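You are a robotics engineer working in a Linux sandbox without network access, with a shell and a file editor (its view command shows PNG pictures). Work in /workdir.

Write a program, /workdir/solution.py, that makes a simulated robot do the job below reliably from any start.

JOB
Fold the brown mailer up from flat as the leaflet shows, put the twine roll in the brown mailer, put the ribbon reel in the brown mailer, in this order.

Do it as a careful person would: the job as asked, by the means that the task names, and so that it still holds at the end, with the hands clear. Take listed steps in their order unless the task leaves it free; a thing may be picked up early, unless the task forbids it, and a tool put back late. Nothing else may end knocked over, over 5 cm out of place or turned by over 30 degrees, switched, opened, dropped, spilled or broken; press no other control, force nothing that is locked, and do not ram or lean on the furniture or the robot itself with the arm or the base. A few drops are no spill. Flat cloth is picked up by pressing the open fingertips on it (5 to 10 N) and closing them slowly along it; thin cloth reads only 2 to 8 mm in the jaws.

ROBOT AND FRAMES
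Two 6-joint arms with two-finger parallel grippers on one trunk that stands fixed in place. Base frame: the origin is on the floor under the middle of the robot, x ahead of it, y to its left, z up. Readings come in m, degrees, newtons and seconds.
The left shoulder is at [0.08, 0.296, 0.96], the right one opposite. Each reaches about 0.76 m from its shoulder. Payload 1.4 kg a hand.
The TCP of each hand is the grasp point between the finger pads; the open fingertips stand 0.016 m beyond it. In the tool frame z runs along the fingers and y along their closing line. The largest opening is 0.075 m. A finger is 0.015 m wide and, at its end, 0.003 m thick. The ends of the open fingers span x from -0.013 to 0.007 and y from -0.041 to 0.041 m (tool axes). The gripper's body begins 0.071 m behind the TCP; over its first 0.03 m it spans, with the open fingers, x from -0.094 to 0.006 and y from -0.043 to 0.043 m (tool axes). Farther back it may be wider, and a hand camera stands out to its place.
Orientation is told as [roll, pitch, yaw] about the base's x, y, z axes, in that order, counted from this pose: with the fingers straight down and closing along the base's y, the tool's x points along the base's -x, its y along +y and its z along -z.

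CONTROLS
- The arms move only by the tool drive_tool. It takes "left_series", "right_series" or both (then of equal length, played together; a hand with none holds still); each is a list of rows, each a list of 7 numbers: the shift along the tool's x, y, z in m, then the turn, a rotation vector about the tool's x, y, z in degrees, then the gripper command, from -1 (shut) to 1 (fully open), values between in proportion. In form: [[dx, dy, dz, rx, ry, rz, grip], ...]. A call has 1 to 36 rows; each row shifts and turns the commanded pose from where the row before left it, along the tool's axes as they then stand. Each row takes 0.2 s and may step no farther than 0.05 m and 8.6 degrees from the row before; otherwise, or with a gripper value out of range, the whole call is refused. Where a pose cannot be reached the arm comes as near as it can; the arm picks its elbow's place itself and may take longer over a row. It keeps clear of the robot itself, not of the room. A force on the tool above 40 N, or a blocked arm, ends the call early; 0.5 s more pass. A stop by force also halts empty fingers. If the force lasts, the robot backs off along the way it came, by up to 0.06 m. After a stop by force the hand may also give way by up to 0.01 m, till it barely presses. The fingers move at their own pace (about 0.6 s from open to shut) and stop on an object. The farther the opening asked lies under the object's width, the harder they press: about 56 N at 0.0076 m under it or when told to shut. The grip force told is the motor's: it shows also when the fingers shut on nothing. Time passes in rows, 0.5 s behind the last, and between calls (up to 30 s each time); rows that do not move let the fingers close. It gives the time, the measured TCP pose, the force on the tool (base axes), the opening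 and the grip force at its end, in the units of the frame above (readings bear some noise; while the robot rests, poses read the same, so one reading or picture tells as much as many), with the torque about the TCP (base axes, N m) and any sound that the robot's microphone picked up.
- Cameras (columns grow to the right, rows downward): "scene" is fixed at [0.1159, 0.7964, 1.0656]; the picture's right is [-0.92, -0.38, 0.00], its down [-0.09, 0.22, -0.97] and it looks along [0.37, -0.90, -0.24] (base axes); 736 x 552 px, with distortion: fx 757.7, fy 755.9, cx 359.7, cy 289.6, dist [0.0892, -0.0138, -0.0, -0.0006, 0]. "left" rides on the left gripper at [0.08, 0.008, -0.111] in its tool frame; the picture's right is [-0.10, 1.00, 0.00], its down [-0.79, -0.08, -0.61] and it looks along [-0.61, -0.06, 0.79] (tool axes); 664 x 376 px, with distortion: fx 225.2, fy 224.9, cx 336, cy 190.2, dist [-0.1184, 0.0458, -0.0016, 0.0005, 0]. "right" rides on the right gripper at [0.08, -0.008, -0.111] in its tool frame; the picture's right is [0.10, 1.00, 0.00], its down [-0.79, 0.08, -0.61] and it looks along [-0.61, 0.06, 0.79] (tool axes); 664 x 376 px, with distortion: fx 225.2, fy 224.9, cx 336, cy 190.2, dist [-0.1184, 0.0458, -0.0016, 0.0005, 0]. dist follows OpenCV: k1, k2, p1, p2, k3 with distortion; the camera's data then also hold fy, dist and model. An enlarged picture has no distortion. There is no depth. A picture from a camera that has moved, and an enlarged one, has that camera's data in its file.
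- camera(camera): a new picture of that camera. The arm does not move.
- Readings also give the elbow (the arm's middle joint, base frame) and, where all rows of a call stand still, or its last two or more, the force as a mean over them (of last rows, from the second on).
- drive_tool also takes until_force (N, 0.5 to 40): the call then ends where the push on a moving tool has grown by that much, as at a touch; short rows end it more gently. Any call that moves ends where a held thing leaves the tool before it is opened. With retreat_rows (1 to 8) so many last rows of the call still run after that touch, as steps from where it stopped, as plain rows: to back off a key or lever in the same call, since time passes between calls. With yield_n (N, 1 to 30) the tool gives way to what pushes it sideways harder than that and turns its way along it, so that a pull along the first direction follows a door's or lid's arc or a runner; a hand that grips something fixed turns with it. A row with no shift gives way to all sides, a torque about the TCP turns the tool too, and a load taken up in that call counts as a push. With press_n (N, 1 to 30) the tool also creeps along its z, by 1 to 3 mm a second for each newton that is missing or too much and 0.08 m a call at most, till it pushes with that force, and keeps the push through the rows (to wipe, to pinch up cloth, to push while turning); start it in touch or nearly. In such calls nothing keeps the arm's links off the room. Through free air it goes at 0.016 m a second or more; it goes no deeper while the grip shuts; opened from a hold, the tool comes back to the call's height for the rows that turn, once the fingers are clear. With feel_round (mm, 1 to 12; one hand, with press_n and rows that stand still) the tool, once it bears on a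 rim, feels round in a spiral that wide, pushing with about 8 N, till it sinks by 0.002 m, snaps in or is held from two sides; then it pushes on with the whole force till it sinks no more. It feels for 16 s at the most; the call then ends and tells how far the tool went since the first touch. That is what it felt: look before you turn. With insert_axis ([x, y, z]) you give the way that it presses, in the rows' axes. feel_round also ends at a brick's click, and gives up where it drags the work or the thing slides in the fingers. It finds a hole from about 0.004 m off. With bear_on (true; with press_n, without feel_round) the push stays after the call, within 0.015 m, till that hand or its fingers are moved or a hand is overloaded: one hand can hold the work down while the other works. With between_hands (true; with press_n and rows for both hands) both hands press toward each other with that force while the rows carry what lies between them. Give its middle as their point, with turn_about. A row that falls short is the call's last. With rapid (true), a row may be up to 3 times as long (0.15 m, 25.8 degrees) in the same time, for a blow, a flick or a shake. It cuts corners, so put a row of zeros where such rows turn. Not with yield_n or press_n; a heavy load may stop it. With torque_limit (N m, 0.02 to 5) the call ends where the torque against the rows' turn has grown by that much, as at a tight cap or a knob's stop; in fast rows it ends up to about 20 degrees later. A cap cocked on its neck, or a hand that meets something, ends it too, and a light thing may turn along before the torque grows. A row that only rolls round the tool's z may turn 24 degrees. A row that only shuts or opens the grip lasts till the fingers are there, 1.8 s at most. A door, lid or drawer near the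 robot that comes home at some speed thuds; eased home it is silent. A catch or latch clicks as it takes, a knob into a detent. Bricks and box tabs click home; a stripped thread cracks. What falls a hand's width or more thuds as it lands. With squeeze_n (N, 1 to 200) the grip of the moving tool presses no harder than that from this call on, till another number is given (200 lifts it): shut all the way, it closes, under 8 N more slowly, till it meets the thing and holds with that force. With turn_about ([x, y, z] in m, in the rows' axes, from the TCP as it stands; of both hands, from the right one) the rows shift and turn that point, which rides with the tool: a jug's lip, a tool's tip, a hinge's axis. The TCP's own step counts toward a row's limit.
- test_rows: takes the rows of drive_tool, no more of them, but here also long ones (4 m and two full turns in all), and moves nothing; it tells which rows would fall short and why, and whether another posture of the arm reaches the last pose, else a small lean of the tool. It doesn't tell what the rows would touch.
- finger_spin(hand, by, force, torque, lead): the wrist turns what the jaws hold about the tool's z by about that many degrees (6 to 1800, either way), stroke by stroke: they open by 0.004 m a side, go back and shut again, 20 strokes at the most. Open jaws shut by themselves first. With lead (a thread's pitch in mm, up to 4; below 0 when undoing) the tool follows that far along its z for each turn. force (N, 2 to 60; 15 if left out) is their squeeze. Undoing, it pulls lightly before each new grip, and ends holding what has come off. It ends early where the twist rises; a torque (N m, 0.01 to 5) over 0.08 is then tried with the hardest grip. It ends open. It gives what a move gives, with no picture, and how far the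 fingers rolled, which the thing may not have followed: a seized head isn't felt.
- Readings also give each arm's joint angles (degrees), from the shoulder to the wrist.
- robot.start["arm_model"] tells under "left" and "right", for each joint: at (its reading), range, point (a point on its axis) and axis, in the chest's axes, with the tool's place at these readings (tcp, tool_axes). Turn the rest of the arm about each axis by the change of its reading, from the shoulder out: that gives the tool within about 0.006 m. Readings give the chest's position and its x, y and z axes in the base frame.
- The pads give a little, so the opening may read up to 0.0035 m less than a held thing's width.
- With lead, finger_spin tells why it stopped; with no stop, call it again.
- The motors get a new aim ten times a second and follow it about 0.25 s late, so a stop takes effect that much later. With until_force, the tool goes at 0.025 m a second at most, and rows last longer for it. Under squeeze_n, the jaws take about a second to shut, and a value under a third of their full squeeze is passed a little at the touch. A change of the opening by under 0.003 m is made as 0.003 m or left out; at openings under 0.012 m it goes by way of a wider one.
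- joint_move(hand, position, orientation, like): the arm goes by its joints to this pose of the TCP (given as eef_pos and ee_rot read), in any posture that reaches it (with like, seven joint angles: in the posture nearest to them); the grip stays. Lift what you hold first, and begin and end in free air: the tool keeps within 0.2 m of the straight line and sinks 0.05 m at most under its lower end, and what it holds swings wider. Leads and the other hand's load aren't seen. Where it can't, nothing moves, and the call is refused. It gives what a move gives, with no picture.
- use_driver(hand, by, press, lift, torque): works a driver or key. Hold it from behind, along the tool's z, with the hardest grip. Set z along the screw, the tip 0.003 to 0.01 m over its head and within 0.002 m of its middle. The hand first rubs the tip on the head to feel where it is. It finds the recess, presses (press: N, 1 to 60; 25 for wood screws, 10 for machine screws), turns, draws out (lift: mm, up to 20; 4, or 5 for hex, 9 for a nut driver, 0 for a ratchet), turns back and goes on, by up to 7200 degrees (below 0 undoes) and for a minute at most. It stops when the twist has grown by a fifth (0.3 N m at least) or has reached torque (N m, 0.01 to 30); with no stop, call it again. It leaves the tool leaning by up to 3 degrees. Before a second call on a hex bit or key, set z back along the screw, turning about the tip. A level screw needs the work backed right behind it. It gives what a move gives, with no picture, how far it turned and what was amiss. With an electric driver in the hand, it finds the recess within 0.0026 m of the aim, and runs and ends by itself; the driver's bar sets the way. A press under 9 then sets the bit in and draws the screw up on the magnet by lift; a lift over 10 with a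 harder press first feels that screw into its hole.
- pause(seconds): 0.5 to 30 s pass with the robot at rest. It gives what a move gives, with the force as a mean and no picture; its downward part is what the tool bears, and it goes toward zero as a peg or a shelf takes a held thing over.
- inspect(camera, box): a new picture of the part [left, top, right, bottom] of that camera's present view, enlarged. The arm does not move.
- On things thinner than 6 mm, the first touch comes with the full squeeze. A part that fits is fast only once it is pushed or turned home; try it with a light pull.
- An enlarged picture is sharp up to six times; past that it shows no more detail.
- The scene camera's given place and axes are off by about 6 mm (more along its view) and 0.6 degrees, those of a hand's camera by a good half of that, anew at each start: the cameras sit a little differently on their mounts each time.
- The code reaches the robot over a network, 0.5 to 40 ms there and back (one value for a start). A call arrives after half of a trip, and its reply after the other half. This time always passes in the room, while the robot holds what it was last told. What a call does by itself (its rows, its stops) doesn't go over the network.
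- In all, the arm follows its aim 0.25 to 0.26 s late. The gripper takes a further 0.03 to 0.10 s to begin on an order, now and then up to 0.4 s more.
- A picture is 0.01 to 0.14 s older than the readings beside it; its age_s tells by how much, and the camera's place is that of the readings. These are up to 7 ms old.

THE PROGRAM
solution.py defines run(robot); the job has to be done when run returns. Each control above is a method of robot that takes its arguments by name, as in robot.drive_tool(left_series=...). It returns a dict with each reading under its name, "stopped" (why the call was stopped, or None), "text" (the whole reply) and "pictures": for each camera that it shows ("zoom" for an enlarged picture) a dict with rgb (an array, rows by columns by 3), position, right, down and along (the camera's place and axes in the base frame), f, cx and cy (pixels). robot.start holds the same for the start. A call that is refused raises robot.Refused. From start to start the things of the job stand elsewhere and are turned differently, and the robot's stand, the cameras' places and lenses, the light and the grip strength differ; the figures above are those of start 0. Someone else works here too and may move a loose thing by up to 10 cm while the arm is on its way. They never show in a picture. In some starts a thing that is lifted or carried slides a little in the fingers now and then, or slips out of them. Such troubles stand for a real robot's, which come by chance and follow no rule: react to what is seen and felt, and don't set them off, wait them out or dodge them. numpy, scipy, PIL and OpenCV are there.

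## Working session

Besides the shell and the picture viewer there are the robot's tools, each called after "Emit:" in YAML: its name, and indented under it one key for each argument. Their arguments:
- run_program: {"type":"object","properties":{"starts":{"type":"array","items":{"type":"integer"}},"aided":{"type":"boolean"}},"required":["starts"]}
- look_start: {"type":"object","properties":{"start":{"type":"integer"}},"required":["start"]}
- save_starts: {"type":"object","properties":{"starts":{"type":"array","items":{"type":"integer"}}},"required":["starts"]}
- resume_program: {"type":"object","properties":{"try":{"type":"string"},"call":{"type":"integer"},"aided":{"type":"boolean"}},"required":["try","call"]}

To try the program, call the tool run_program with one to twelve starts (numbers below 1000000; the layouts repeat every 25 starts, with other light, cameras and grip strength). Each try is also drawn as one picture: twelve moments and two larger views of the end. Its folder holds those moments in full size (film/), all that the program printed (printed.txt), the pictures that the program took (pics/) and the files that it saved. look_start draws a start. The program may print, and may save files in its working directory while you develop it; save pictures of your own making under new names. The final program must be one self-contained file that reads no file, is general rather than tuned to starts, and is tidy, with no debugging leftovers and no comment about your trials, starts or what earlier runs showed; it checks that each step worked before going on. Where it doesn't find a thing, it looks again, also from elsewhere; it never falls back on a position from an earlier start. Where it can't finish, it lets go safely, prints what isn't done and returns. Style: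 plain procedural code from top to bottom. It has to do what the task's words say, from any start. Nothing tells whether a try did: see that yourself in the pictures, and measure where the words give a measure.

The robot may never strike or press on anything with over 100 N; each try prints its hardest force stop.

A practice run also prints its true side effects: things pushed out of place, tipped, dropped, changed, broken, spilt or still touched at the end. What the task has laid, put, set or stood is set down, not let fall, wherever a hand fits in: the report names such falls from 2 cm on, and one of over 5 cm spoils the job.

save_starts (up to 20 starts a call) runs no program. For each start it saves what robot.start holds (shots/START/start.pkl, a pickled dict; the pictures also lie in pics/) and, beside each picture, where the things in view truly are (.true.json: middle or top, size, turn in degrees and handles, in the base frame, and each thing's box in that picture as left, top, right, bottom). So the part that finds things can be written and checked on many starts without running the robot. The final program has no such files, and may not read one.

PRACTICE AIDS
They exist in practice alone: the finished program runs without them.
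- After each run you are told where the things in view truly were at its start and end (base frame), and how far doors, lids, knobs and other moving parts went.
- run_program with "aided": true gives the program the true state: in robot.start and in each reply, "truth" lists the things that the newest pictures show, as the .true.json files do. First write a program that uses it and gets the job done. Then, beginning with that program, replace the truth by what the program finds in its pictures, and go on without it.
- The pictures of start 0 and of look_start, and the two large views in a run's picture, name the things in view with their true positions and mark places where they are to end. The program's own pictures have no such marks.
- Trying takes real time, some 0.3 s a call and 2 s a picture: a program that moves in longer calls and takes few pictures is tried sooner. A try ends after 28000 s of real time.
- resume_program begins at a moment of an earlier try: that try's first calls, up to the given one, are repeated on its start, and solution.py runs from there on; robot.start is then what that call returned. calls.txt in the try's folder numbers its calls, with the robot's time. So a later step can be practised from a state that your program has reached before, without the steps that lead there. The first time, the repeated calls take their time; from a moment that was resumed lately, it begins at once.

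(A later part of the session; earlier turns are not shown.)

```bash
cd /workdir && cat src/a_core.py
```

```text
import cv2
import numpy as np
from scipy.optimize import least_squares
from scipy.spatial.transform import Rotation

TABLE = 0.74
HANDS = ('left', 'right')
SIDE = {'left': -1, 'right': 1}
OTHER = {'left': 'right', 'right': 'left'}
DOWN = np.diag([-1., 1., -1.])
JOINTS = [0, 1, 3, 4, 5, 6]
STIFFNESS = np.array([80., 80., 80., 10., 10., 10.])
S = {}


# ---------------------------------------------------------------- geometry

def A(*v):
    return np.array(v, float)


def rot(x=0., y=0., z=0.):
    return cv2.Rodrigues(np.radians(A(x, y, z)))[0]


def rotvec(R):
    return np.degrees(Rotation.from_matrix(R).as_rotvec())


def wrap(a):
    return (a + 180) % 360 - 180


def sin(a):
    return np.sin(np.radians(a))


def cos(a):
    return np.cos(np.radians(a))


def unit(v):
    return v / (np.linalg.norm(v, axis=-1, keepdims=True) + 1e-12)


def flat_pose(x, y, yaw):
    return rot(z=yaw), A(x, y, TABLE)


def yaw_of(X):
    return np.degrees(np.arctan2(X[0][1, 0], X[0][0, 0]))


def stance(az=0., tilt=0., lean=0., flip=False):
    """Tool axes: closing along the y of a frame turned by az, fingers tilted toward that y,
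    wrist leaning to the camera's side, which is that frame's -x (+x if flipped)."""
    return rot(z=az) @ rot(x=tilt) @ rot(z=180 * flip) @ rot(y=-lean) @ DOWN


# ---------------------------------------------------------------- arms

def setup(robot):
    start = robot.start
    S.update(robot=robot, last=start, arm={}, cmd={}, grip={}, offset={}, mount={}, cast={}, unsure=set(HANDS))
    C, c = np.array(start['chest axes']).T, np.array(start['chest position'])
    for h in HANDS:
        m = start['arm_model'][h]
        S['arm'][h] = dict(at=np.array(m['at'])[JOINTS], range=np.array(m['range'])[JOINTS],
                           point=np.array(m['point'])[JOINTS] @ C.T + c,
                           axis=unit(np.array(m['axis'])[JOINTS] @ C.T), p=C @ m['tcp'] + c,
                           R=Rotation.from_matrix(C @ np.array(m['tool_axes']).T).as_matrix())
        S['cmd'][h] = reading(h)
        S['grip'][h] = min(width(h), 75.)
        S['offset'][h], S['mount'][h] = np.zeros(6), np.zeros(6)
    S['mount']['scene'] = np.zeros(6)


def reading(h):
    turn = Rotation.from_euler('xyz', S['last'][h + '_ee_rot'], degrees=True).as_matrix()
    return np.array(S['last'][h + '_eef_pos']), turn @ DOWN


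def joints(h):
    return np.array(S['last'][h + '_joint angles'])[JOINTS]


def width(h):
    return S['last'][h + '_width'] * 1000


def forward(h, q):
    """TCP place and axes, and each joint's point and axis."""
    m = S['arm'][h]
    R, t, points, axes = np.eye(3), np.zeros(3), [], []
    for a, p, d in zip(m['axis'], m['point'], np.radians(q - m['at'])):
        points.append(R @ p + t)
        axes.append(R @ a)
        Q = cv2.Rodrigues(a * d)[0]
        t, R = t + R @ (p - Q @ p), R @ Q
    return R @ m['p'] + t, R @ m['R'], np.array(points), np.array(axes)


def inverse(h, p, R):
    """Joint angles for a pose, and the degrees left to the nearest limit."""
    m, s = S['arm'][h], SIDE[h]
    d = p - m['point'][0]
    q = A(s * np.degrees(np.arctan2(d[1], d[0])), 40, 90, 50, 90, 0)
    D = forward(h, q)[1].T @ R
    q[5] = s * np.degrees(np.arctan2(D[1, 0] - D[0, 1], D[0, 0] + D[1, 1]))
    for _ in range(40):
        P, Q, points, axes = forward(h, q)
        e = np.r_[p - P, 0.2 * cv2.Rodrigues(R @ Q.T)[0].ravel()]
        if np.linalg.norm(e) < 1e-4:
            break
        J = np.vstack([np.cross(axes, P - points).T, 0.2 * axes.T])
        step = np.degrees(J.T @ np.linalg.solve(J @ J.T + 1e-4 * np.eye(6), e))
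        q += step * min(1, 25 / np.abs(step).max())
    q = wrap(q)
    margin = min(np.minimum(q - m['range'][:, 0], m['range'][:, 1] - q).min(), q[2] - 30)
    return q, margin if np.linalg.norm(e) < 1e-3 else -99


def shifted(h, q, pose, dq):
    """The pose, reached at joint angles q, after they have changed by dq."""
    (p0, R0), (p1, R1) = forward(h, q)[:2], forward(h, q + dq)[:2]
    return pose[0] + p1 - p0, R1 @ R0.T @ pose[1]


def true_pose(h):
    return shifted(h, joints(h), reading(h), S['offset'][h])


def command(h, p, R, push=None, at=None):
    """What to order so that the TCP truly stands at (p, R) while pushing with a force at a point."""
    q = inverse(h, p, R)[0]
    dq = -S['offset'][h]
    if push is not None:
        points, axes = forward(h, q)[2:]
        dq = dq + np.degrees(np.cross(axes, at - points) @ push / STIFFNESS)
    return shifted(h, q, (p, R), dq)


def rows_for(h, way, step, turn):
    (p, R), rows = S['cmd'][h], []
    for q, Q, opening in way:
        spin = rotvec(R.T @ Q)
        n = int(max(1, np.ceil(np.linalg.norm(q - p) / step - 1e-6), np.ceil(np.linalg.norm(spin) / turn)))
        for grip in np.linspace(S['grip'][h], S['grip'][h] if opening is None else opening, n + 1)[1:]:
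            rows.append([float(x) for x in (*(R.T @ (q - p) / n), *(spin / n), grip / 37.5 - 1)])
            R = R @ rot(*(spin / n))
        p, R, S['grip'][h] = q, Q, grip
    S['cmd'][h] = p, R
    return rows


def drive(ways, step=0.03, turn=8, still=0, **options):
    """Run the hands through their waypoints (place, axes, opening in mm). False if cut short."""
    series = {h: rows_for(h, way, step, turn) for h, way in ways.items()}
    n = max(len(rows) for rows in series.values()) + still
    for h, rows in series.items():
        rows += [[0, 0, 0, 0, 0, 0, float(S['grip'][h] / 37.5 - 1)]] * (n - len(rows))
    for i in range(0, n, 36):
        reply = S['robot'].drive_tool(**{h + '_series': rows[i:i + 36] for h, rows in series.items()}, **options)
        S['last'] = reply
        if reply['stopped'] or 'short by' in reply['text']:
            print('CUT', str(reply['stopped'])[:70], [l[:200] for l in reply['text'].split('\n') if 'short' in l])  # DEV
            if S.get('loud'): print(reply['text'])  # DEV
            for h in HANDS if reply['stopped'] else series:
                S['cmd'][h] = reading(h)
                S['unsure'].add(h)
            if reply['stopped'] and S.get('pin') and S['pin'][0] not in series:
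                go(*S['pin'])
            return False
    return True


def go(h, *way, **options):
    return drive({h: way}, **options)


def set_grip(h, opening, **options):
    return go(h, (*S['cmd'][h], opening), **options)


def jump(h, p, R):
    """A move by the joints, which also makes the commanded pose known again."""
    angles = Rotation.from_matrix(R @ DOWN).as_euler('xyz', degrees=True)
    try:
        S['last'] = S['robot'].joint_move(hand=h, position=[float(x) for x in p],
                                          orientation=[float(x) for x in angles])
    except S['robot'].Refused as e:
        print('REFUSED', e)  # DEV
        return False
    S['cmd'][h] = np.array(p), R
    S['unsure'].discard(h)
    return True


def swing(h, p, R, opening=None):
    """Waypoints through free air on which the joints turn evenly."""
    p0, R0 = S['cmd'][h]
    q0, q1 = inverse(h, p0, R0)[0], inverse(h, p, R)[0]
    n = int(max(np.abs(q1 - q0).max() / 6, np.linalg.norm(p - p0) / 0.035)) + 1
    way = [(p0 + (p - p0) * k / n, forward(h, q0 + (q1 - q0) * k / n)[1], opening) for k in range(1, n)]
    return way + [(p, R, opening)]


def home(h):
    return A(0.33, -0.33 * SIDE[h], 0.97), DOWN
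```

```bash
cd /workdir && cat src/d_fold.py
```

```text
# ---------------------------------------------------------------- working on the mailer

FLAPS = {'base': (0, 0, 0, 0), 'front': (0, -51.5, 0, 52.5), 'back': (0, 51.5, 180, 53), 'tuck': (0, 204.5, 180, 45.2),
         'right inner': (148.2, 0, 90, 51), 'left inner': (-148.2, 0, -90, 51),
         'right outer': (88.2, 0, 90, 53), 'left outer': (-88.2, 0, -90, 53)}


def frame(flap, X=None):
    """Axes on the table under a flap's crease: x along the crease, y away from the flap."""
    R, t = X or S['X']
    u, v, turn, _ = FLAPS[flap]
    return R @ rot(z=turn), t + R @ A(u, v, 0) / 1000


def tool_pose(F, place, R, tip):
    R = F[0] @ R
    return F[1] + (F[0] @ A(*place) - R @ A(*tip)) / 1000, R


def aim(h, F, place, R, tip=(-4, 0, 16), opening=None, push=None):
    """The waypoint that brings a point of the hand to a place in the frame F (both in mm)."""
    p, R = tool_pose(F, place, R, tip)
    if inverse(h, p, R)[1] < 0: print('  !! reach', h, np.round(inverse(h, p, R)[0]))  # DEV
    force = None if push is None else F[0] @ A(*push)
    return (*command(h, p, R, force, p + R @ A(*tip) / 1000), opening)


def tip_place(h, F, tip=(-4, 0, 16)):
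    p, R = true_pose(h)
    return F[0].T @ ((p - F[1]) * 1000 + R @ A(*tip))


def toe(lean):
    """The lowest point along the fingertip's width."""
    return np.interp(lean, (-6, 6), (-10, 1))


def approach(h, waypoint, height=0.88):
    """Through free air to a waypoint, keeping the TCP above a height until right over it."""
    p, R, opening = waypoint
    p0, R0 = S['cmd'][h]
    over = A(*p[:2], max(height, p[2]))
    if p0[2] < height - 0.002:
        go(h, (A(*p0[:2], height), R0, None), step=0.045)
    go(h, *swing(h, over, R, opening), step=0.04)
    if h in S['unsure']:
        jump(h, over, R)
    return go(h, waypoint, step=0.04)


def margin(h, F, poses):
    return min(inverse(h, *tool_pose(F, place, R, (-4, 0, 16)))[1] for place, R in poses)


def crack(h, flap, along, lean, flip, press=20, squeeze=15):
    """Start a crease: one finger pins the card behind it while the other squeezes the flap's edge up."""
    F, inside = frame(flap), 75 - FLAPS[flap][3] - 6

    def point(z, tilt, opening, **more):
        return aim(h, F, (along, inside + 1.5, z), stance(0, tilt, lean, flip),
                   (toe(lean), (1 - 2 * flip) * (opening / 2 + 1.5), 16), **more)

    go(h, point(45, 3.5, 75)[:2] + (75,), point(12, 3.5, 75), still=1)
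    go(h, point(3, 3.5, 75, push=(0, 0, -3)), step=0.004)
    go(h, point(3, 3.5, 75, push=(0, 0, -press)), step=0.012, still=1)
    rep('press', h, F, (toe(lean), (1 - 2 * flip) * 39, 16))  # DEV
    set_grip(h, 0, squeeze_n=squeeze, still=1)
    w = width(h)
    if w > 45:
        go(h, *[point(3, -t, w - 0.1 * t, push=(0, 0, -press)) for t in np.linspace(-3.5, 29, 8)[1:]], step=0.05)
        rep(f'top {w:.1f} {width(h):.1f}', h, F, (toe(lean), (1 - 2 * flip) * w / 2, 16))  # DEV
        go(h, point(3, -29, w - 3, push=(0, 0, -6))[:2] + (75,), still=1)
    go(h, point(40, -10, 75)[:2] + (75,), point(80, 0, 75))
    rep('cracked')  # DEV
    return w > 45


def pinch(h, flap, along, lean, flip):
    """Close the fingers on a flap that stands ajar, which brings it upright. Gives the tips' height on it."""
    F, length, angle = frame(flap), FLAPS[flap][3], S['folds'][flap]
    depth = min(26, length * sin(angle) - 1.5)
    z, edge = 1.5 + length * sin(angle) - depth, -length * cos(angle)
    face = edge + depth * cos(angle) / sin(angle)
    R, tip, gap = stance(0, 0, lean, flip), (toe(lean), 0, 16), min(abs(face - edge) + 26, 75)

    def point(y, z, opening, **more):
        return aim(h, F, (along, y, z), R, tip, opening, **more)

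    middle, height = (edge + face) / 2, length + 1.5 - depth
    go(h, point(middle, 80, gap), point(middle, z + 10, gap), still=1)
    go(h, point(middle, z, gap, push=(0, 0, -2 * (z < 5))), step=0.005, still=1)
    rep('around', h, F, tip)  # DEV
    for opening in np.arange(gap - 10, 11.9, -5):
        a = max(min(angle, 180 - angle), np.degrees(np.arctan2(depth + 3, opening)))
        y = middle if a <= angle or angle > 90 else opening / 2 - length * cos(a)
        step = point(y, 1.5 + length * sin(a) - depth, opening, push=(0, 0, -2 * (angle < 60)))
        go(h, step, step=0.008, squeeze_n=30)
        if S.get('loud'): rep(f'   {width(h):.1f}', h, F, tip)  # DEV
    go(h, *[step[:2] + (0,)] * 2, point(0, height, 0, push=(0, 0, -1.5)), step=0.008, still=1)
    rep(f'scooped {width(h):.1f}', h, F, tip)  # DEV
    set_grip(h, 0, squeeze_n=200, still=1)
    rep(f'pinched {width(h):.1f}', h, F, tip)  # DEV
    return height if 1 < width(h) < 5 else None


def between(X, goal, share):
    turn = wrap(yaw_of(goal) - yaw_of(X))
    return flat_pose(*(X[1] + share * (goal[1] - X[1]))[:2], yaw_of(X) + share * turn)


def held_wall(h, grasp, X, angle, height, **more):
    """The waypoint that holds the pinched front wall at an angle."""
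    along, lean, flip = grasp
    place = along, -height * cos(angle), 1.5 + (height - 1.5) * sin(angle)
    return aim(h, frame('front', X), place, stance(0, 90 - angle, lean, flip), (toe(lean), 0, 16), **more)


def drag(h, grasp, height, goal):
    way = [held_wall(h, grasp, between(S['X'], goal, share), 90, height, push=(0, 0, -1.5))
           for share in np.linspace(0, 1, 9)[1:]]
    done = go(h, *way, step=0.012, turn=4, still=2)
    S['X'] = goal
    rep(f'dragged {width(h):.1f}', h, frame('front'))  # DEV
    return done


def let_go(h, grasp, height, rest):
    """Open the fingers while following the front wall back to where it rests."""
    along, lean, flip = grasp
    F, R, tip = frame('front'), stance(0, 0, lean, flip), (toe(lean), 0, 16)
    y, z = -(height + 52) / 2 * cos(rest), max(12, height * sin(rest))
    go(h, aim(h, F, (along, y, z), R, tip, 50), step=0.012, still=1)
    go(h, aim(h, F, (along, y, 85), R, tip))
    rep('let go')  # DEV


def hold(h, F, place, R, press=20):
    """Pin the mailer's floor with the closed fingertips. It stays pinned until unhold."""
    x, y = place
    approach(h, aim(h, F, A(x, y, 3) - R[:, 2] * 75 / -R[2, 2], R, opening=0))
    go(h, aim(h, F, (x, y, 12), R), step=0.02, still=1)
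    go(h, aim(h, F, (x, y, 3), R, push=(0, 0, -3)), step=0.004)
    S['pin'] = h, aim(h, F, (x, y, 3), R, push=(0, 0, -press))
    go(*S['pin'], step=0.012, still=1)
    rep('hold', h, F)  # DEV
    S['held'] = h, F, place, R


def unhold():
    h, F, (x, y), R = S['held']
    S['pin'] = None
    go(h, aim(h, F, (x, y, 3), R), aim(h, F, (x, y, 10), R), step=0.012)
    go(h, aim(h, F, A(x, y, 3) - R[:, 2] * 75 / -R[2, 2], R))


def wall_arc(h, F, along, R, angles, force=1.):
    """Waypoints of a fingertip that pushes a wall up from outside."""
    way = []
    for a in angles:
        normal = A(0, sin(a), cos(a))
        place = A(along, -40 * cos(a), 1.5 + 40 * sin(a)) - 3 * normal
        way.append(aim(h, F, place, R, push=normal * force * (0.033 * a + 0.8)))
    return way


def overfold(h, flap, along, R, start):
    """Bend a wall well past upright, hold it there and let it come back slowly."""
    F = frame(flap)
    for a in np.arange(start, 131, 20):  # DEV
        go(h, *wall_arc(h, F, along, R, [a]), step=0.008); rep(f'  arc {a}', h, F)  # DEV
    go(h, *wall_arc(h, F, along, R, [140]), *wall_arc(h, F, along, R, [142], 1.5), step=0.008)
    rep('over', h, F)  # DEV
    wait(30)
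    rep('held', h, F)  # DEV
    way = [w for a in range(135, 60, -10) for w in wall_arc(h, F, along, R, [a], max(0, (a - 90) / 60))]
    go(h, *way, step=0.008)
    go(h, aim(h, F, (along, -60, 60), R))
    rep('back', h, F)  # DEV


def natural(h, F, place, tilt, lean=0., az=0.):
    """Of the two ways round, the tool's axes that are easier to reach."""
    return max((stance(az, tilt, lean, flip) for flip in (False, True)), key=lambda R: margin(h, F, [(place, R)]))


def raise_front(h):
    F = frame('front')
    along = 22 * np.sign(-F[0][0, 0])
    hold(OTHER[h], F, (along, 65), natural(OTHER[h], F, (along, 65, 3), -35))
    R, a = natural(h, F, (along, -30, 20), 48), S['folds']['front']
    approach(h, aim(h, F, (along, -80, 50), R, opening=0))
    go(h, aim(h, F, (along, -62, 8 + a / 4), R), *wall_arc(h, F, along, R, [a - 10], 0), step=0.015)
    overfold(h, 'front', along, R, a)
    unhold()


def raise_back(h):
    F = frame('back')
    hold(OTHER[h], F, (0, 54), natural(OTHER[h], F, (0, 54, 3), -32))
    R = natural(h, F, (0, -150, 20), 55)
    approach(h, aim(h, F, (0, -225, 40), R, opening=0))
    go(h, aim(h, F, (0, -215, 10), R), still=1)
    go(h, aim(h, F, (0, -212, 2.5), R, push=(0, 0, -0.5)), step=0.004)
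    for y, z in ((-188, 4), (-172, 22), (-150, 65), (-110, 120), (-60, 100), (-25, 55)):
        go(h, aim(h, F, (0, y, z), R), step=0.01); rep(f'  plough {y},{z}', h, F)
    overfold(h, 'back', 0, R, 70)
    unhold()


def choose_grasp(hands, goal):
    """The hand, its grasp on the front wall and the farthest share of the way to the goal that it can drag."""
    best = -99, None
    for share in (1, 0.75, 0.5, 0.25):
        for h in hands:
            for along in (-55, -28, 28, 55):
                for lean in (0, 15):
                    for flip in (False, True):
                        R = stance(0, 0, lean, flip)
                        m = min(margin(h, frame('front', between(S['X'], goal, k)), [((along, -25, 85), R)])
                                for k in (0, share / 2, share))
                        best = max(best, (min(m, 20) - lean / 5 - abs(along) / 20, (h, (along, lean, flip), share)),
                                   key=lambda option: option[0])
        if best[0] > 0:
            break
    return best[1]


def upright():
    """Axes under the floor's middle: x toward the lid, y toward the mailer's left."""
    return S['X'][0] @ rot(z=90), S['X'][1]


def pin_floor(h, away=35):
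    s = SIDE[h]
    hold(h, upright(), (-5, -s * away), stance(90 * s, -8 * s, 25))


def fold_ear(h, end):
    """Push an ear round with a fingertip from the side. end is 1 for the back ear, -1 for the front one."""
    F, s = upright(), SIDE[h]
    R = stance(0, 55 * s, 35) if end > 0 else stance(0, 48 * s, 12)

    def point(a, force=0., r=36, z=24):
        push = force * (0.3 + a / 110) * A(-end * cos(a), s * sin(a), 0)
        return aim(h, F, (end * (54 - r * sin(a)), -s * (85 + r * cos(a)), z), R, push=push)

    start = A(end * 90, -s * 120, 24)
    approach(h, aim(h, F, start + A(0, -s * 50, 40), R, opening=0))
    go(h, aim(h, F, start, R), step=0.015)
    rep('  start', h, F)  # DEV
    for a in (0, 30, 60, 90, 110, 125):
        go(h, point(a, 1), step=0.008)
        rep(f'  ear {a}', h, F)  # DEV
    wait(10)
    rep('  held', h, F)  # DEV
    go(h, *[point(a) for a in (105, 80, 55)], step=0.008)
    go(h, aim(h, F, (end * 30, -s * 165, 55), R))
    rep('ear done', h, F)  # DEV


def straighten(h, end):
    """Push the back (1) or front (-1) wall past upright from outside, and ease off."""
    F, s = upright(), SIDE[h]
    R = stance(0, 55 * s, 4 if end > 0 else 8)
    approach(h, aim(h, F, (end * 90, -s * 165, 70), R, opening=0), 0.83)
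    go(h, aim(h, F, (end * 85, -s * 72, 34), R), step=0.02)
    go(h, aim(h, F, (end * 55, -s * 72, 34), R, push=(-end * 2.5, 0, 0)), step=0.008, still=1)
    rep('  upright', h, F)  # DEV
    go(h, aim(h, F, (end * 75, -s * 72, 34), R), step=0.005)
    go(h, aim(h, F, (end * 90, -s * 165, 70), R))
    rep('straight', h, F)  # DEV


def side_point(h, finger, y, z, tilt, opening, *push):
    """The waypoint that brings the tip of the inner (1) or outer (-1) finger to a place beside a side wall."""
    flip, lean = h == 'left', 26
    tip = toe(lean), finger * (1 - 2 * flip) * opening / 2, 16
    return aim(h, frame(h + ' outer'), (0, y, z), stance(0, tilt, lean, flip), tip, opening, (0, *push) if push else None)


def side_way(h, finger, points, **options):
    for args in points:
        go(h, side_point(h, finger, *args), step=0.006, turn=4)
        rep(f'  {args[:2]} w{width(h):.0f}', h, frame(h + ' outer'), (1, finger * (1 - 2 * (h == 'left')) * width(h) / 2, 16))  # DEV


def curl_side(h):
    approach(h, side_point(h, 1, -125, 45, 25, 0))
    go(h, side_point(h, 1, -125, 12, 25, 0))
    go(h, side_point(h, 1, -122, 2.5, 25, 0), step=0.004)
    side_way(h, 1, ((-110, 2.5, 25, 0, 1.5, 0), (-104, 16, 25, 0, 2, 0), (-92, 38, 25, 0, 1.5, -0.3), (-68, 64, 25, 0, 1.2, -0.5),
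                    (-54, 74, 25, 0, 1.2, -0.5), (-42, 80, 25, 0, 1.2, -0.5), (-26, 64, 25, 0, 1, -1), (-22, 40, 25, 0, 0.6, -1.2)))
    wait(3); rep('waited')
    go(h, side_point(h, 1, -40, 55, 25, 0), side_point(h, 1, -75, 70, 25, 0), step=0.012)
    rep('curled')


def close_side(h):
    F, flip = frame(h + ' outer'), h == 'left'
    go(h, side_point(h, -1, -85, 60, 50, 75), side_point(h, -1, -80, 12, 50, 75), still=1)
    go(h, side_point(h, -1, -75, 3, 50, 75), step=0.004)
    side_way(h, -1, ((-52, 3, 50, 75, 1, 0), (-46, 15, 50, 75, 1.2, 1.5), (-36, 28, 53, 75, 1.8, 1.5), (-22, 37, 58, 75, 2.3, 1)))
    extra = 0
    for z, tilt, opening, forward_push, down in ((39, 58, 75, 2.2, 0), (38, 56, 52, 2, 0), (37, 38, 44, 1.4, 0.5), (36, 19, 35, 0.9, 1.3),
                                                 (36, 0, 25, 0.6, 1.8), (30, 0, 20, 0.5, 2)):
        go(h, side_point(h, -1, -2.5, z, tilt, opening, forward_push + extra, -down), step=0.006, turn=4)
        tip = 1, -(1 - 2 * flip) * width(h) / 2, 16
        extra += np.clip(0.12 * (-2.5 - tip_place(h, F, tip)[1]), -0.6, 0.6)
        rep(f'  {z, tilt} w{width(h):.0f} x{extra:.1f}', h, F, tip)  # DEV
    R = stance(0, 0, 26, flip)

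    def down(force, z=30, **options):
        go(h, aim(h, F, (0, 3.5, z), R, (1, 0, 16), 0, (0, 0, -force)), still=2, step=0.012, **options)
        rep(f'  down {force} {options} {width(h):.1f} g{S["last"][h+"_grip_force"]}', h, F)  # DEV

    down(8, squeeze_n=200); down(15); mark('squeezed')
    down(15, squeeze_n=20); down(25); down(32); down(32, 20, squeeze_n=14); down(32, 10); down(32, 5, squeeze_n=9)
    look('scene'); look(h)
    down(3, 15)
    go(h, aim(h, F, (0, 3.5, 18), R, (1, 0, 16), 30), still=2); rep(f'  open', h, F)
    go(h, aim(h, F, (0, 3.5, 90), R, (1, 0, 16), 30), step=0.015); rep(f'  up', h, F)
```

```bash
cd /workdir && cat src/b_vis.py
```

```text
# ---------------------------------------------------------------- the blank

THICK = 0.003


def make_blank():
    """Panels in mm: u along the box, v toward the lid. Each has its parent, hinge and outline."""
    ear = [(85, 54.4), (127.6, 54.6), (131.3, 58.5), (131.3, 86.5), (106.6, 100.5), (85, 102.2)]
    wing = [(77, 107), (83.9, 108.2), (91.4, 111.7), (99.5, 118.5), (107.6, 128.1), (120.1, 148.7),
            (120, 180.8), (77, 196.6)]
    outer = [(88.2, -51.5), (94, -52.7), (141.3, -52.7), (141.3, 52.7), (94, 52.7), (88.2, 51.5)]
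    top = [(141.3, -48.8), (148.2, -48.4), (148.2, 48.4), (141.3, 48.8)]
    inner = [(148.2, -48.4), (197.8, -45.6), (197.8, -10), (200.6, -8), (200.6, 8), (197.8, 10),
             (197.8, 45.6), (148.2, 48.4)]

    def both(half):
        return half + [(-u, v) for u, v in half[::-1] if u]

    parts = {
        'base': (None, (0, 0), (1, 0), both([(88.2, -51.5), (88.2, 51.5)])),
        'front': ('base', (0, -51.5), (-1, 0),
                  both([(0, -93.2), (5.5, -94.6), (9.6, -98.6), (10.9, -104), (85, -104), (85, -51.5)])),
        'back': ('base', (0, 51.5), (1, 0), both([(84.8, 51.5), (84.8, 104.5)])),
        'lid': ('back', (0, 104.5), (1, 0), both([(77, 104.5), (77, 204.5)])),
        'tuck': ('lid', (0, 204.5), (1, 0),
                 both([(72, 204.5), (72, 228), (70.6, 236.1), (65.8, 243.4), (58.6, 248), (50.6, 249.7)]))}
    for h, s in SIDE.items():
        for name, parent, hinge, shape in (
                ('front ear', 'front', 85, [(u, -v) for u, v in ear]), ('back ear', 'back', 85, ear),
                ('wing', 'lid', 77, wing), ('outer', 'base', 88.2, outer),
                ('top', h + ' outer', 141.3, top), ('inner', h + ' top', 148.2, inner)):
            parts[h + ' ' + name] = parent, (s * hinge, 0), (0, -s), [(s * u, v) for u, v in shape]
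    blank = {}
    for name, (parent, point, axis, shape) in parts.items():
        shape = np.array(shape, float)
        if cv2.contourArea(shape.astype(np.float32), True) < 0:
            shape = shape[::-1]
        loops = [shape]
        if name == 'base':
            loops += [A([-1, 1], [1, 1], [1, -1], [-1, -1]) * [2.35, 10.85] + [u, 0] for u in (-81.2, 81.2)]
        loops = [np.c_[loop / 1000, np.full(len(loop), THICK / 2)] for loop in loops]
        points, tangents = [], []
        for loop in loops:
            for a, b in zip(loop, np.roll(loop, -1, 0)):
                n = max(1, round(np.linalg.norm(b - a) / 0.004))
                points += [a + (b - a) * (i + 0.5) / n for i in range(n)]
                tangents += [unit(b - a)] * n
        blank[name] = dict(parent=parent, point=A(*point, THICK * 500) / 1000, axis=A(*axis, 0), loops=loops,
                           points=np.array(points), tangents=np.array(tangents),
                           chain=blank[parent]['chain'] + [name] if parent else [])
    return blank


BLANK = make_blank()


def panels(X, folds):
    """The pose of every panel, from the base's pose and the folds in degrees."""
    T = {'base': X}
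    for name, p in BLANK.items():
        if p['parent']:
            R, t = T[p['parent']]
            Q = rot(*(p['axis'] * folds.get(name, 0.)))
            T[name] = R @ Q, t + R @ (p['point'] - Q @ p['point'])
    return T


# ---------------------------------------------------------------- pictures

def camera_pose(pic):
    return np.stack([pic['right'], pic['down'], pic['along']], 1), np.array(pic['position'])


def corrected(pic, offset, mount):
    """Where the camera of a picture stood, given the arm's joint offsets and the mount's error."""
    R, t = pic['told']
    if pic['camera'] in HANDS:
        q, (p, Q), _ = pic['arms'][pic['camera']]
        p1, Q1 = shifted(pic['camera'], q, (p, Q), offset)
        R, t = Q1 @ Q.T @ R, p1 + Q1 @ Q.T @ (t - p)
    return R @ rot(*mount[3:]), t + R @ mount[:3] / 1000


def place_camera(pic):
    R, pic['position'] = corrected(pic, S['offset'].get(pic['camera']), S['mount'][pic['camera']])
    pic['right'], pic['down'], pic['along'] = R.T
    return pic


def project(pic, P):
    P = np.atleast_2d(P) - pic['position']
    z = P @ pic['along']
    x, y = P @ pic['right'] / z, P @ pic['down'] / z
    k1, k2, p1, p2 = pic.get('dist', np.zeros(5))[:4]
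    r2 = x * x + y * y
    g = 1 + k1 * r2 + k2 * r2 * r2
    x, y = x * g + 2 * p1 * x * y + p2 * (r2 + 2 * x * x), y * g + p1 * (r2 + 2 * y * y) + 2 * p2 * x * y
    return np.stack([pic['f'] * x + pic['cx'], pic.get('fy', pic['f']) * y + pic['cy']], 1)


def in_view(pic, P, margin=0):
    d = np.atleast_2d(P) - pic['position']
    z, q, size = d @ pic['along'], project(pic, P), A(*pic['rgb'].shape[1::-1])
    return ((z > 0.02) & (np.linalg.norm(d, axis=1) < 2.4 * z)
            & np.all((q > margin) & (q < size - 1 - margin), 1))


def sample(image, q):
    q = np.asarray(q, np.float32)
    grid = q.reshape(q.shape[0], -1, 2)
    return cv2.remap(image, grid[..., 0], grid[..., 1], cv2.INTER_LINEAR,
                     borderMode=cv2.BORDER_REPLICATE).reshape(q.shape[:-1])


def pixels(pic, P):
    """Fixed-point pixels for drawing; what lies beside or behind the camera goes far out of the picture."""
    d = P - pic['position']
    z = d @ pic['along']
    ahead = np.linalg.norm(d - z[:, None] * pic['along'], axis=1) / 2.3 + 1e-3
    return np.round(project(pic, P + np.maximum(ahead - z, 0)[:, None] * pic['along']) * 8).astype(np.int32)


def hand_parts(opening):
    """The hand as convex lumps, in the tool's axes."""
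    def block(xs, ys, zs):
        return [(x, y, z) for x in xs for y in ys for z in zs]

    parts = [block((-96, 8), (-48, 48), (-60, -84)), block((-78, -10), (-34, 34), (-84, -200)),
             block((-20, 90), (-6, 6), (-112, -128))]
    for s in (-1, 1):
        levels = [block(xs, (s * opening / 2, s * (opening / 2 + thick)), (z,)) for xs, thick, z in (
            ((-10, 1), 3, 16), ((-33, 4), 14, -15), ((-50, 5), 20, -26), ((-92, 7), 30, -41), ((-92, 7), 30, -60))]
        parts += [a + b for a, b in zip(levels, levels[1:])]
    return [np.array(part, float) / 1000 for part in parts]


def robot_mask(pic):
    """Where the robot may hide the table."""
    mask = np.zeros(pic['rgb'].shape[:2], np.uint8)
    cube = A(*[(x, y, z) for x in (-1, 1) for y in (-1, 1) for z in (-1, 1)])
    for h, (q, pose, opening) in pic['arms'].items():
        p, R = shifted(h, q, pose, S['offset'][h])
        parts = [part @ R.T + p for part in hand_parts(opening)]
        if h == pic['camera']:
            parts = parts[:2] + parts[3:]
        else:
            points = forward(h, q + S['offset'][h])[2]
            parts += [np.r_[a + 0.032 * cube, b + 0.032 * cube] for a, b in zip(points[1:], points[2:])]
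            parts.append((A(0.09, 0, -0.12) + 0.018 * cube) @ R.T + p)
        for part in parts:
            if ((part - pic['position']) @ pic['along']).max() > 0.01:
                cv2.fillConvexPoly(mask, cv2.convexHull(pixels(pic, part)), 1, shift=3)
    spare = int(min(pic['f'] * (0.03 if pic['camera'] in HANDS else 0.006), 30))
    return cv2.dilate(mask, np.ones((2 * spare + 1,) * 2)).astype(np.float32)


def read_colours(pic):
    image = cv2.GaussianBlur(pic['rgb'].astype(np.float32), (0, 0), 0.8)
    L, cast = np.log(image + 3), np.float32(S['cast'].get(pic['camera'], (0, 0)))
    pic['red'], pic['yellow'] = L[..., 0] - L[..., 1] - cast[0], L[..., 1] - L[..., 2] - cast[1]
    pic['light'] = image.mean(2)
    pic['warm'] = pic['red'] + pic['yellow']
    pic['card'] = np.clip((pic['warm'] + 0.02) / 0.38, 0, 1) * np.clip((0.45 - pic['red']) / 0.18, 0, 1)


def develop(pic, camera):
    pic = {k: np.array(v) if isinstance(v, list) else v for k, v in pic.items()}
    pic.update(camera=camera, told=camera_pose(pic), arms={h: (joints(h), reading(h), width(h)) for h in HANDS})
    place_camera(pic)
    read_colours(pic)
    pic['robot'] = robot_mask(pic)
    return pic


def wait(seconds):
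    S['last'] = S['robot'].pause(seconds=seconds)


def look(camera):
    """A picture, taken once the camera's arm has come to rest."""
    for _ in range(4 if camera in HANDS else 0):
        before = reading(camera)[0]
        wait(0.5)
        if np.linalg.norm(reading(camera)[0] - before) < 0.0005:
            break
    reply = S['robot'].camera(camera=camera)
    S['truth'] = reply.get('truth')  # DEV
    return develop(reply['pictures'][camera], camera)


# ---------------------------------------------------------------- fitting the mailer to pictures

def silhouette(pic, T):
    mask = np.zeros(pic['rgb'].shape[:2], np.uint8)
    for name, (R, t) in T.items():
        loops = [(a[:, None] + (np.roll(a, -1, 0) - a)[:, None] * np.arange(4)[:, None] / 4).reshape(-1, 3)
                 for a in BLANK[name]['loops']]
        for face in (-THICK / 2, THICK / 2):
            cv2.fillPoly(mask, [pixels(pic, (a + A(0, 0, face)) @ R.T + t) for a in loops], 1, shift=3)
    return mask.astype(np.float32)


def find_edges(pic, T, reach):
    """Points of the model's outline, with the card's edge found near each, its normal and its panel."""
    P = np.vstack([BLANK[n]['points'] @ R.T + t for n, (R, t) in T.items()])
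    along = np.vstack([BLANK[n]['tangents'] @ R.T for n, (R, t) in T.items()])
    face = np.vstack([np.tile(R[:, 2], (len(BLANK[n]['points']), 1)) for n, (R, t) in T.items()])
    names = np.concatenate([[n] * len(BLANK[n]['points']) for n in T])
    outward = unit(np.cross(along, P - pic['position']))
    outward *= np.sign(np.sum(outward * np.cross(along, face), 1))[:, None]
    P = P + face * np.sign(np.sum(outward * face, 1))[:, None] * THICK / 2
    ok = in_view(pic, P, 4)
    q = np.where(ok[:, None], project(pic, P), 0)
    t = unit(project(pic, P + 1e-4 * along) - q)
    n = project(pic, P + 1e-4 * outward) - q
    n = unit(n - t * np.sum(n * t, 1)[:, None])
    mask = silhouette(pic, T)
    ok &= (sample(mask, q + 2.5 * n) < 0.3) & (sample(mask, q + 4 * n) < 0.3) & (sample(mask, q - 2 * n) > 0.5)
    P, q, n, t, names = P[ok], q[ok], n[ok], t[ok], names[ok]
    if not len(P):
        return P, q, n, names, names
    due = names[sample(pic['robot'], q) < 0.5]
    k = 8
    s = np.arange(-reach - k / 2, reach + k / 2 + 0.1, 0.5)
    line = q[:, None] + s[:, None] * n[:, None]
    profile = sum(sample(pic['card'], line + j * t[:, None]) for j in (-1.5, 0, 1.5)) / 3
    total, i = np.cumsum(np.c_[np.zeros(len(P)), profile], 1), np.arange(k, len(s) - k)
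    drop = ((total[:, i] - total[:, i - k]) - (total[:, i + k + 1] - total[:, i + 1])) / k
    drop[:, :] *= sample(pic['robot'], line[:, i]) < 0.5
    best = i[np.argmax(drop * (1 - 0.3 * (s[i] / reach) ** 2), 1)]
    window = profile[np.arange(len(P))[:, None], best[:, None] + np.arange(-k, k + 1)]
    high, low = window[:, :3].mean(1), window[:, -3:].mean(1)
    part = np.clip((window - low[:, None]) / np.maximum(high - low, 0.05)[:, None], 0, 1)
    edge = q + (s[best] + 0.5 * (part.sum(1) - k - 0.5))[:, None] * n
    ok = (drop[np.arange(len(P)), best - k] > 0.35) & (high > 0.55)
    ok &= np.all((edge > 4) & (edge < A(*mask.shape[::-1]) - 5), 1)
    return P[ok], edge[ok], n[ok], names[ok], due


def fit(pics, X, folds, loose, spread, reaches=(24, 24, 16, 10, 6, 4, 3, 3)):
    """Fit the pose and the loose folds ({name: degrees of doubt}) to the card's outline.
    spread is the doubt about the pose: three shifts in mm and three turns in degrees."""
    folds, names = dict(folds), list(loose)
    prior = np.r_[A(*spread[:3]) / 1000, np.radians([*spread[3:], *loose.values()])] ** -2.
    moved = np.zeros(len(prior))
    for reach in reaches:
        T, rows, gaps, found, due = panels(X, folds), [], [], [], []
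        for pic in pics:
            scale = max(1, pic['f'] / 400)
            P, edge, n, panel, wanted = find_edges(pic, T, int(np.ceil(reach * scale ** (1 if reach > 4 else 0.5))))
            q = project(pic, P)
            G = np.stack([np.sum((project(pic, P + 1e-5 * d) - q) * n, 1) / 1e-5 for d in np.eye(3)], 1)
            J = np.c_[G, np.cross(P - X[1], G), np.zeros((len(P), len(names)))]
            for j, name in enumerate(names):
                R, t = T[name]
                arm = np.cross(R @ BLANK[name]['axis'], P - R @ BLANK[name]['point'] - t)
                J[:, 6 + j] = np.sum(arm * G, 1) * np.isin(panel, [c for c in BLANK if name in BLANK[c]['chain']])
            rows.append(J / scale)
            gaps.append(np.sum((edge - q) * n, 1) / scale)
            found.append(panel)
            due.append(wanted)
        J, gap, noise, d = np.vstack(rows), np.concatenate(gaps), max(0.6, reach / 6), np.zeros(len(prior))
        for k in range(8):
            w = (1 + ((gap - J @ d) / (noise * (3 if k < 2 else 1))) ** 2) ** (-1. if k < 5 else -2.) / (3 * noise) ** 2
            H = J.T @ (J * w[:, None]) + np.diag(prior)
            d = np.linalg.solve(H, J.T @ (w * gap) - moved * prior)
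        moved += d
        X = rot(*np.degrees(d[3:6])) @ X[0], X[1] + d[:3]
        for j, name in enumerate(names):
            folds[name] = folds.get(name, 0.) + np.degrees(d[6 + j])
    found, due, cov = np.concatenate(found)[np.abs(gap - J @ d) < 1.5], np.concatenate(due), np.linalg.inv(H)
    return dict(X=X, folds=folds, cov=cov, hits=len(found), share=len(found) / max(len(due), 1),
                doubt={name: np.degrees(cov[6 + j, 6 + j] ** 0.5) for j, name in enumerate(names)},
                found={name: int(np.sum(found == name)) for name in BLANK},
                due={name: int(np.sum(due == name)) for name in BLANK})


CELL = 0.004
GRID = np.stack(np.meshgrid(np.arange(0.1, 0.9, CELL), np.arange(-0.6, 0.7, CELL), indexing='ij'), 2)


def from_above(pic, layer, height):
    """A layer of the picture as it lies on a level plane, and which cells are in plain view."""
    P = np.c_[GRID.reshape(-1, 2), np.full(GRID[..., 0].size, TABLE + height)]
    q = project(pic, P).reshape(GRID.shape)
    return sample(layer, q), in_view(pic, P, 2).reshape(GRID.shape[:2]) & (sample(pic['robot'], q) < 0.5)


def search_flat(pic, yaws):
    """Likely poses of the flat blank anywhere on the table, the best first."""
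    card, seen = from_above(pic, 2 * pic['card'] - 1, THICK)
    card, found = np.pad(np.where(seen, card, 0).astype(np.float32), 70), []
    for yaw in yaws:
        shape = np.zeros((141, 141), np.uint8)
        for p in BLANK.values():
            corners = (p['loops'][0] @ rot(z=yaw).T)[:, 1::-1] / CELL + 70
            cv2.fillPoly(shape, [np.round(corners * 8).astype(np.int32)], 1, shift=3)
        pattern = 2 * shape.astype(np.float32) - cv2.dilate(shape, np.ones((11, 11)))
        score = cv2.matchTemplate(card, pattern, cv2.TM_CCORR)
        cell = np.unravel_index(np.argmax(score), score.shape)
        found.append((score[cell], yaw, cell))
    found.sort(reverse=True)
    return [flat_pose(*GRID[cell], yaw) for i, (_, yaw, cell) in enumerate(found)
            if all(abs(wrap(yaw - better[1])) > 6 for better in found[:i])][:4]


def learn_cast(pic, T):
    """The camera's colour cast, from the known colour of the card."""
    card = (cv2.erode(silhouette(pic, T), np.ones((9, 9))) > 0) & (pic['robot'] < 0.5)
    if pic['camera'] not in S['cast'] and card.sum() > 2000:
        S['cast'][pic['camera']] = np.median(pic['red'][card]) - 0.16, np.median(pic['yellow'][card]) - 0.27
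```

```bash
cd /workdir && cat src/c_cal.py src/x_dbg.py; for f in tmp/e5.py tmp/e6.py tmp/e7.py mk.sh; do echo "#### $f"; cat $f; done
```

```text
# ---------------------------------------------------------------- calibration on the flat blank

VIEWS = ((0, 0, 0), (0, -22, 12), (0, 20, 25), (0, 48, 0), (30, 40, 10), (50, 15, 0), (90, -10, 0), (90, -25, 20),
         (80, 0, 25), (45, -10, 20), (0, -5, 28), (-35, 15, 10))
FREE = (20, 20, 20, 5, 5, 5)


def retire(h):
    p, R = S['cmd'][h]
    if p[2] < 0.9:
        go(h, (A(p[0], p[1], min(p[2] + 0.1, 0.92)), R, None), step=0.045)
    if not go(h, *swing(h, *home(h)), step=0.045):
        jump(h, *home(h))


def view_pose(h, target, R, distance=0.26):
    """A pose with these axes from which the hand's camera sees the target, fingers well above the table."""
    sight = R @ A(-0.35, 0, 0.94)
    p = target - distance * sight - R @ A(0.08, 0, -0.111)
    lowest = min((part @ R.T + p)[:, 2].min() for part in hand_parts(0))
    return p + sight / sight[2] * max(0, TABLE + 0.085 - lowest), R


def sight_flat(pic, near=None):
    """The flat blank's pose as this picture alone tells it."""
    yaws = range(0, 360, 4) if near is None else yaw_of(near) + np.arange(-12, 13, 4)
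    for X in search_flat(pic, yaws) + ([] if near is None else [near]):
        F = fit([pic], X, {}, {}, FREE)
        if F['hits'] > 90 and F['share'] > 0.75:
            learn_cast(pic, panels(F['X'], {}))
            return F
    return None


def find_flat():
    """The flat blank's pose to within a few centimetres."""
    for h in (None, 'right', 'left'):
        if h:
            jump(h, *view_pose(h, A(0.48, 0, TABLE), DOWN, 0.33))
        found = [sight_flat(look(c)) for c in ([h] if h else ['scene'])]
        if h:
            retire(h)
        if found[0]:
            return flat_pose(*found[0]['X'][1][:2], yaw_of(found[0]['X']))
    return None


def solve_errors(views, X):
    """Joint offsets, camera mounts and the blank's pose that best explain all views of it."""
    weights = [np.linalg.inv(np.linalg.cholesky(F['cov'] + play(pic, F))) for pic, F in views]

    def unpack(x):
        return (dict(left=x[0:6], right=x[6:12]), dict(left=x[12:18], right=x[18:24], scene=x[24:30]),
                flat_pose(X[1][0] + x[30] / 1000, X[1][1] + x[31] / 1000, yaw_of(X) + x[32]))

    def misfit(x):
        offset, mount, (R, t) = unpack(x)
        out = []
        for (pic, F), weight in zip(views, weights):
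            Rc, tc = corrected(pic, offset.get(pic['camera']), mount[pic['camera']])
            Rp, tp = camera_pose(pic)
            Q = Rp @ Rc.T
            out.append(weight @ np.r_[tp + Q @ (t - tc) - F['X'][1], np.radians(rotvec(Q @ R @ F['X'][0].T))])
        prior = np.r_[[0.7, 0.7, 1.5, 2.5, 2.5, 2.5] * 2, [3.5, 3.5, 5, 0.4, 0.4, 0.4] * 2, 6, 6, 10, 0.7, 0.7, 0.7,
                      50, 50, 10]
        return np.r_[np.concatenate(out), x / prior]

    solution = least_squares(misfit, np.zeros(33), loss='soft_l1', f_scale=2.5)
    S['offset'], S['mount'], S['X'] = unpack(solution.x)
    return np.sqrt(np.mean(solution.fun[:-33].reshape(-1, 6) ** 2, 1))


def play(pic, F):
    """How much a camera's place wavers from view to view, as a doubt about what it sees."""
    d = F['X'][1] - pic['position']
    lever = np.eye(6)
    lever[:3, 3:] = np.cross(np.eye(3), d).T
    return lever @ np.diag(np.r_[[0.0008] * 3, np.radians([0.12] * 3)] ** 2) @ lever.T


def calibrate():
    X = find_flat()
    if X is None:
        return False
    first = look('scene')
    views = [(first, sight_flat(first, X))]
    target = X[1] + X[0] @ A(0, 0.05, 0)
    target = np.clip(target, [0.42, -0.08, 0], [0.5, 0.08, 1])
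    for h in HANDS:
        s = SIDE[h]
        for az, tilt, lean in VIEWS:
            poses = [view_pose(h, target - k * A(0.02, 0.02 * s, 0), stance(s * az, s * tilt, lean)) for k in range(5)]
            poses = [pose for pose in poses if inverse(h, *pose)[1] > 8]
            if poses and go(h, *swing(h, *poses[0], 0), step=0.045):
                pic = look(h)
                views.append((pic, sight_flat(pic, X)))
        retire(h)
    last = look('scene')
    views.append((last, sight_flat(last, X)))
    if views[0][1] and views[-1][1] and np.linalg.norm(views[0][1]['X'][1] - views[-1][1]['X'][1]) > 0.004:
        return False
    views = [view for view in views if view[1]]
    misfit = solve_errors(views, X)
    print('misfit', misfit, len(views))  # DEV
    return all(sum(pic['camera'] == h and m < 3 for (pic, F), m in zip(views, misfit)) >= 5 for h in HANDS)

import pickle, os, time
np.set_printoptions(precision=2,suppress=True,linewidth=170)
def bright(pic,k=1):
    im=pic['rgb'].astype(float); g=np.log(0.45)/np.log(max(im.mean(),10)/255); im=(255*(im/255)**min(g,1)).astype(np.uint8)
    return cv2.resize(im[:,:,::-1],None,fx=k,fy=k)
def draw(pic,X=None,ang={},k=1,edges=True):
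    im=bright(pic,k)
    if 'robot' in pic:
        cs,_=cv2.findContours(cv2.resize(pic['robot'],None,fx=k,fy=k).astype(np.uint8),cv2.RETR_LIST,cv2.CHAIN_APPROX_NONE); cv2.drawContours(im,cs,-1,(0,200,0),1)
    if X is None: return im
    T=panels(X,ang)
    for n,p in BLANK.items():
        R,t=T[n]
        for l in p['loops']:
            l=(l[:,None]+(np.roll(l,-1,0)-l)[:,None]*np.arange(6)[None,:,None]/6).reshape(-1,3)
            P=l@R.T+t; ok=in_view(pic,P,-30); q=np.round(((project(pic,P)+.5)*k-.5)*8).astype(np.int32)
            for i in range(len(q)):
                if ok[i] and ok[i-1]: cv2.line(im,tuple(map(int,q[i])),tuple(map(int,q[i-1])),(255,255,0),1,cv2.LINE_AA,3)
    if edges:
        for e in find_edges(pic,T,3)[1]: cv2.circle(im,(int((e[0]+.5)*k),int((e[1]+.5)*k)),1,(0,0,255),-1)
    return im
def mont(ims,cols=3,w=640,labels=None,path='/workdir/tmp/m1.png'):
    ims=[cv2.resize(i,(w,int(i.shape[0]*w/i.shape[1])),interpolation=cv2.INTER_AREA) for i in ims]; h=max(i.shape[0] for i in ims)
    out=np.zeros((h*((len(ims)+cols-1)//cols),w*cols,3),np.uint8)
    for k,i in enumerate(ims):
        if labels: cv2.putText(i,str(labels[k]),(4,16),0,.55,(0,255,255),2)
        out[k//cols*h:k//cols*h+i.shape[0],k%cols*w:k%cols*w+w]=i
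    cv2.imwrite(path,out)
class Fake:
    def __init__(s,start): s.start=start
def shot(s):
    import json,glob
    st=pickle.load(open(f'/workdir/shots/{s}/start.pkl','rb')); setup(Fake(st)); T={}
    for f in glob.glob(f'/workdir/shots/{s}/pics/*.true.json'):
        for t in json.load(open(f))['things']: T[t['name']]=t
    return st,T
SH={'front':'F','back':'B','lid':'lid','tuck':'tuck'}
TN={'front':'front wall','back':'back wall','lid':'lid','tuck':'tuck flap'}
for _h in HANDS:
    for _a,_b,_c in (('front ear','front ear','fe'),('back ear','back ear','be'),('wing','lid wing','w'),('outer','outer wall','o'),('top','wall top','t'),('inner','inner wall','i')):
        TN[_h+' '+_a]=_h+' '+_b; SH[_h+' '+_a]=_h[0]+_c
def truth():
    T={t['name']:t for t in (S['last'].get('truth') or [])}
    if S.get('truth'): T={t['name']:t for t in S['truth']}; S['last']['truth']=S['truth']; S['truth']=None
    return T
def tfolds():
    T=truth(); return {k:T['brown mailer '+n]['now'] for k,n in TN.items() if 'brown mailer '+n in T}
def tX():
    m=truth().get('brown mailer')
    if not m: return None
    R,t=flat_pose(*m['centre'][:2],m['yaw'])
    if 'gauge' not in S: Q=S['X'][0]@R.T; S['gauge']=(Q,S['X'][1]-Q@t)
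    Q,d=S['gauge']; return Q@R,Q@t+d
def rep(tag,h=None,F=None,tip=(-4,0,16)):
    f=tfolds(); P=S.setdefault('shown',{}); s=' '.join(f'{SH[k]}{v:.0f}' for k,v in f.items() if abs(v-P.get(k,0))>1.4); P.update({k:v for k,v in f.items() if abs(v-P.get(k,0))>1.4}); e=ms=''
    if h: F=F or S['X']; e=f" {h[0]}:{np.round(tip_place(h,F,tip)).astype(int).tolist()} f{np.round(F[0].T@S['last'][h+'_ft_force']).astype(int).tolist()}".replace(', ',',')
    X=tX()
    if X:
        m=truth()['brown mailer']; d=np.round(S['X'][0].T@(X[1]-S['X'][1])*1000+[0,0,(m['centre'][2]-.7415)*1000]).astype(int); dy=wrap(yaw_of(X)-yaw_of(S['X']))
        if np.abs(d).max()>1 or abs(dy)>1.2 or m['tilt']: ms=f"M{d.tolist()} y{dy:.0f} t{m['tilt']}".replace(', ',',')
    if ms==S.get('ms'): ms=''
    else: S['ms']=ms
    snd=[l[:80] for l in S['last']['text'].split('\n') if 'sound' in l or 'heard' in l]
    print(tag,'|',s,'|',ms,e,*snd)
def keep(pic):
    S['n']=S.get('n',0)+1
    pickle.dump((dict({k:v for k,v in pic.items() if k not in ('red','yellow','light','warm','card','robot')}),tX(),tfolds(),{k:S[k] for k in ('arm','offset','mount','cast','X','folds')}),open(f"v{S['n']:03d}.pkl",'wb'))
def cheat(cam):
    pic=look(cam); S['folds'].update(tfolds()); X=tX()
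    F=fit([pic],X,S['folds'],{k:2 for k,v in S['folds'].items() if v>3},(4,4,1,.3,.3,2),(6,4,3,3))
    S['X']=flat_pose(*F['X'][1][:2],yaw_of(F['X'])); keep(pic)
    print('  seen',cam,S['X'][1][:2]*1000,round(yaw_of(S['X']),1),'vs truth',(F['X'][1]-X[1])*1000,round(wrap(yaw_of(F['X'])-yaw_of(X)),1),F['hits'],round(F['share'],2))
class Count:
    def __init__(s,r,n=0): s.r=r; s.n=n; s.start=r.start; s.Refused=r.Refused
    def __getattr__(s,k):
        def f(**kw):
            out=getattr(s.r,k)(**kw); s.n+=1; return out
        return f
def mark(name):
    print('== MARK',name,'call',S['robot'].n,'t',S['last']['time_s'])
    pickle.dump(({k:v for k,v in S.items() if k not in ('robot','truth')},S['robot'].n),open(f'{name}.pkl','wb'))
def restore(robot,run,name):
    import glob
    D,n=pickle.load(open(glob.glob(f'/workdir/runs/{run}*/{name}.pkl')[0],'rb')); S.update(D); S['robot']=Count(robot,n)
#### tmp/e5.py

def hover(h,flap,along,lean,flip,z=85):
    approach(h,aim(h,frame(flap),(along,-20,z),stance(0,0,lean,flip),opening=75),0.85); cheat(h)
def run(robot):
    restore(robot,'033','cracked')
    h='left'; g=(-30,0,False)
    z=pinch(h,'front',*g)
    drag(h,g,z,flat_pose(.42,0.02,0)); let_go(h,g,z,42); retire(h)
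    # twine out of the way
    p=A(.493,.335,.757)
    approach(h,(*command(h,p+A(0,0,.08),DOWN),75)); go(h,(*command(h,p,DOWN),75),step=.015); set_grip(h,0,squeeze_n=15,still=4); print(width(h))
    q=A(.34,.40,.758); go(h,(*command(h,p+A(0,0,.05),DOWN),None),(*command(h,q+A(0,0,.05),DOWN),None),(*command(h,q,DOWN),None),step=.015); set_grip(h,75,still=2); retire(h)
    hover('right','front',-22,0,False)
    mark('station')
    raise_front('right'); cheat('right'); retire('right'); mark('front')
    F=frame('tuck'); flip=margin(h,F,[((0,0,0),stance(0,0,0,True))])>margin(h,F,[((0,0,0),stance(0,0,0,False))])
    for i in range(2):
        hover(h,'tuck',0,0,flip); crack(h,'tuck',0,0,flip)
    hover(h,'tuck',0,0,flip); mark('tuck')
    raise_back('left'); retire('left'); retire('right'); cheat('scene'); mark('back')
#### tmp/e6.py

def hover(h,flap,along,lean,flip,z=85):
    approach(h,aim(h,frame(flap),(along,-20,z),stance(0,0,lean,flip),opening=75),0.85); cheat(h)
def run(robot):
    restore(robot,'037','back')
    goal=flat_pose(.42,0,-90); hands=['right']
    for i in range(3):
        h,g,share=choose_grasp(hands,goal); print(h,g,share)
        hover(h,'front',*g); z=pinch(h,'front',*g); drag(h,g,z,between(S['X'],goal,share)); let_go(h,g,z,80); cheat(h)
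        if share==1: break
    retire(h); cheat('scene'); mark('turned')
    pin_floor('left'); mark('pinned')
    fold_ear('right',1); fold_ear('right',-1); cheat('right'); cheat('scene'); mark('ears')
#### tmp/e7.py

def run(robot):
    restore(robot,'044','ajar'); h='right'
    straighten(h,1); straighten(h,-1); mark('straight')
    curl_side(h); mark('curled');
    close_side(h); cheat(h); cheat('scene'); mark('side')
#### mk.sh
#!/bin/bash
cat /workdir/src/[a-x]_*.py "$1" > /workdir/solution.py
```

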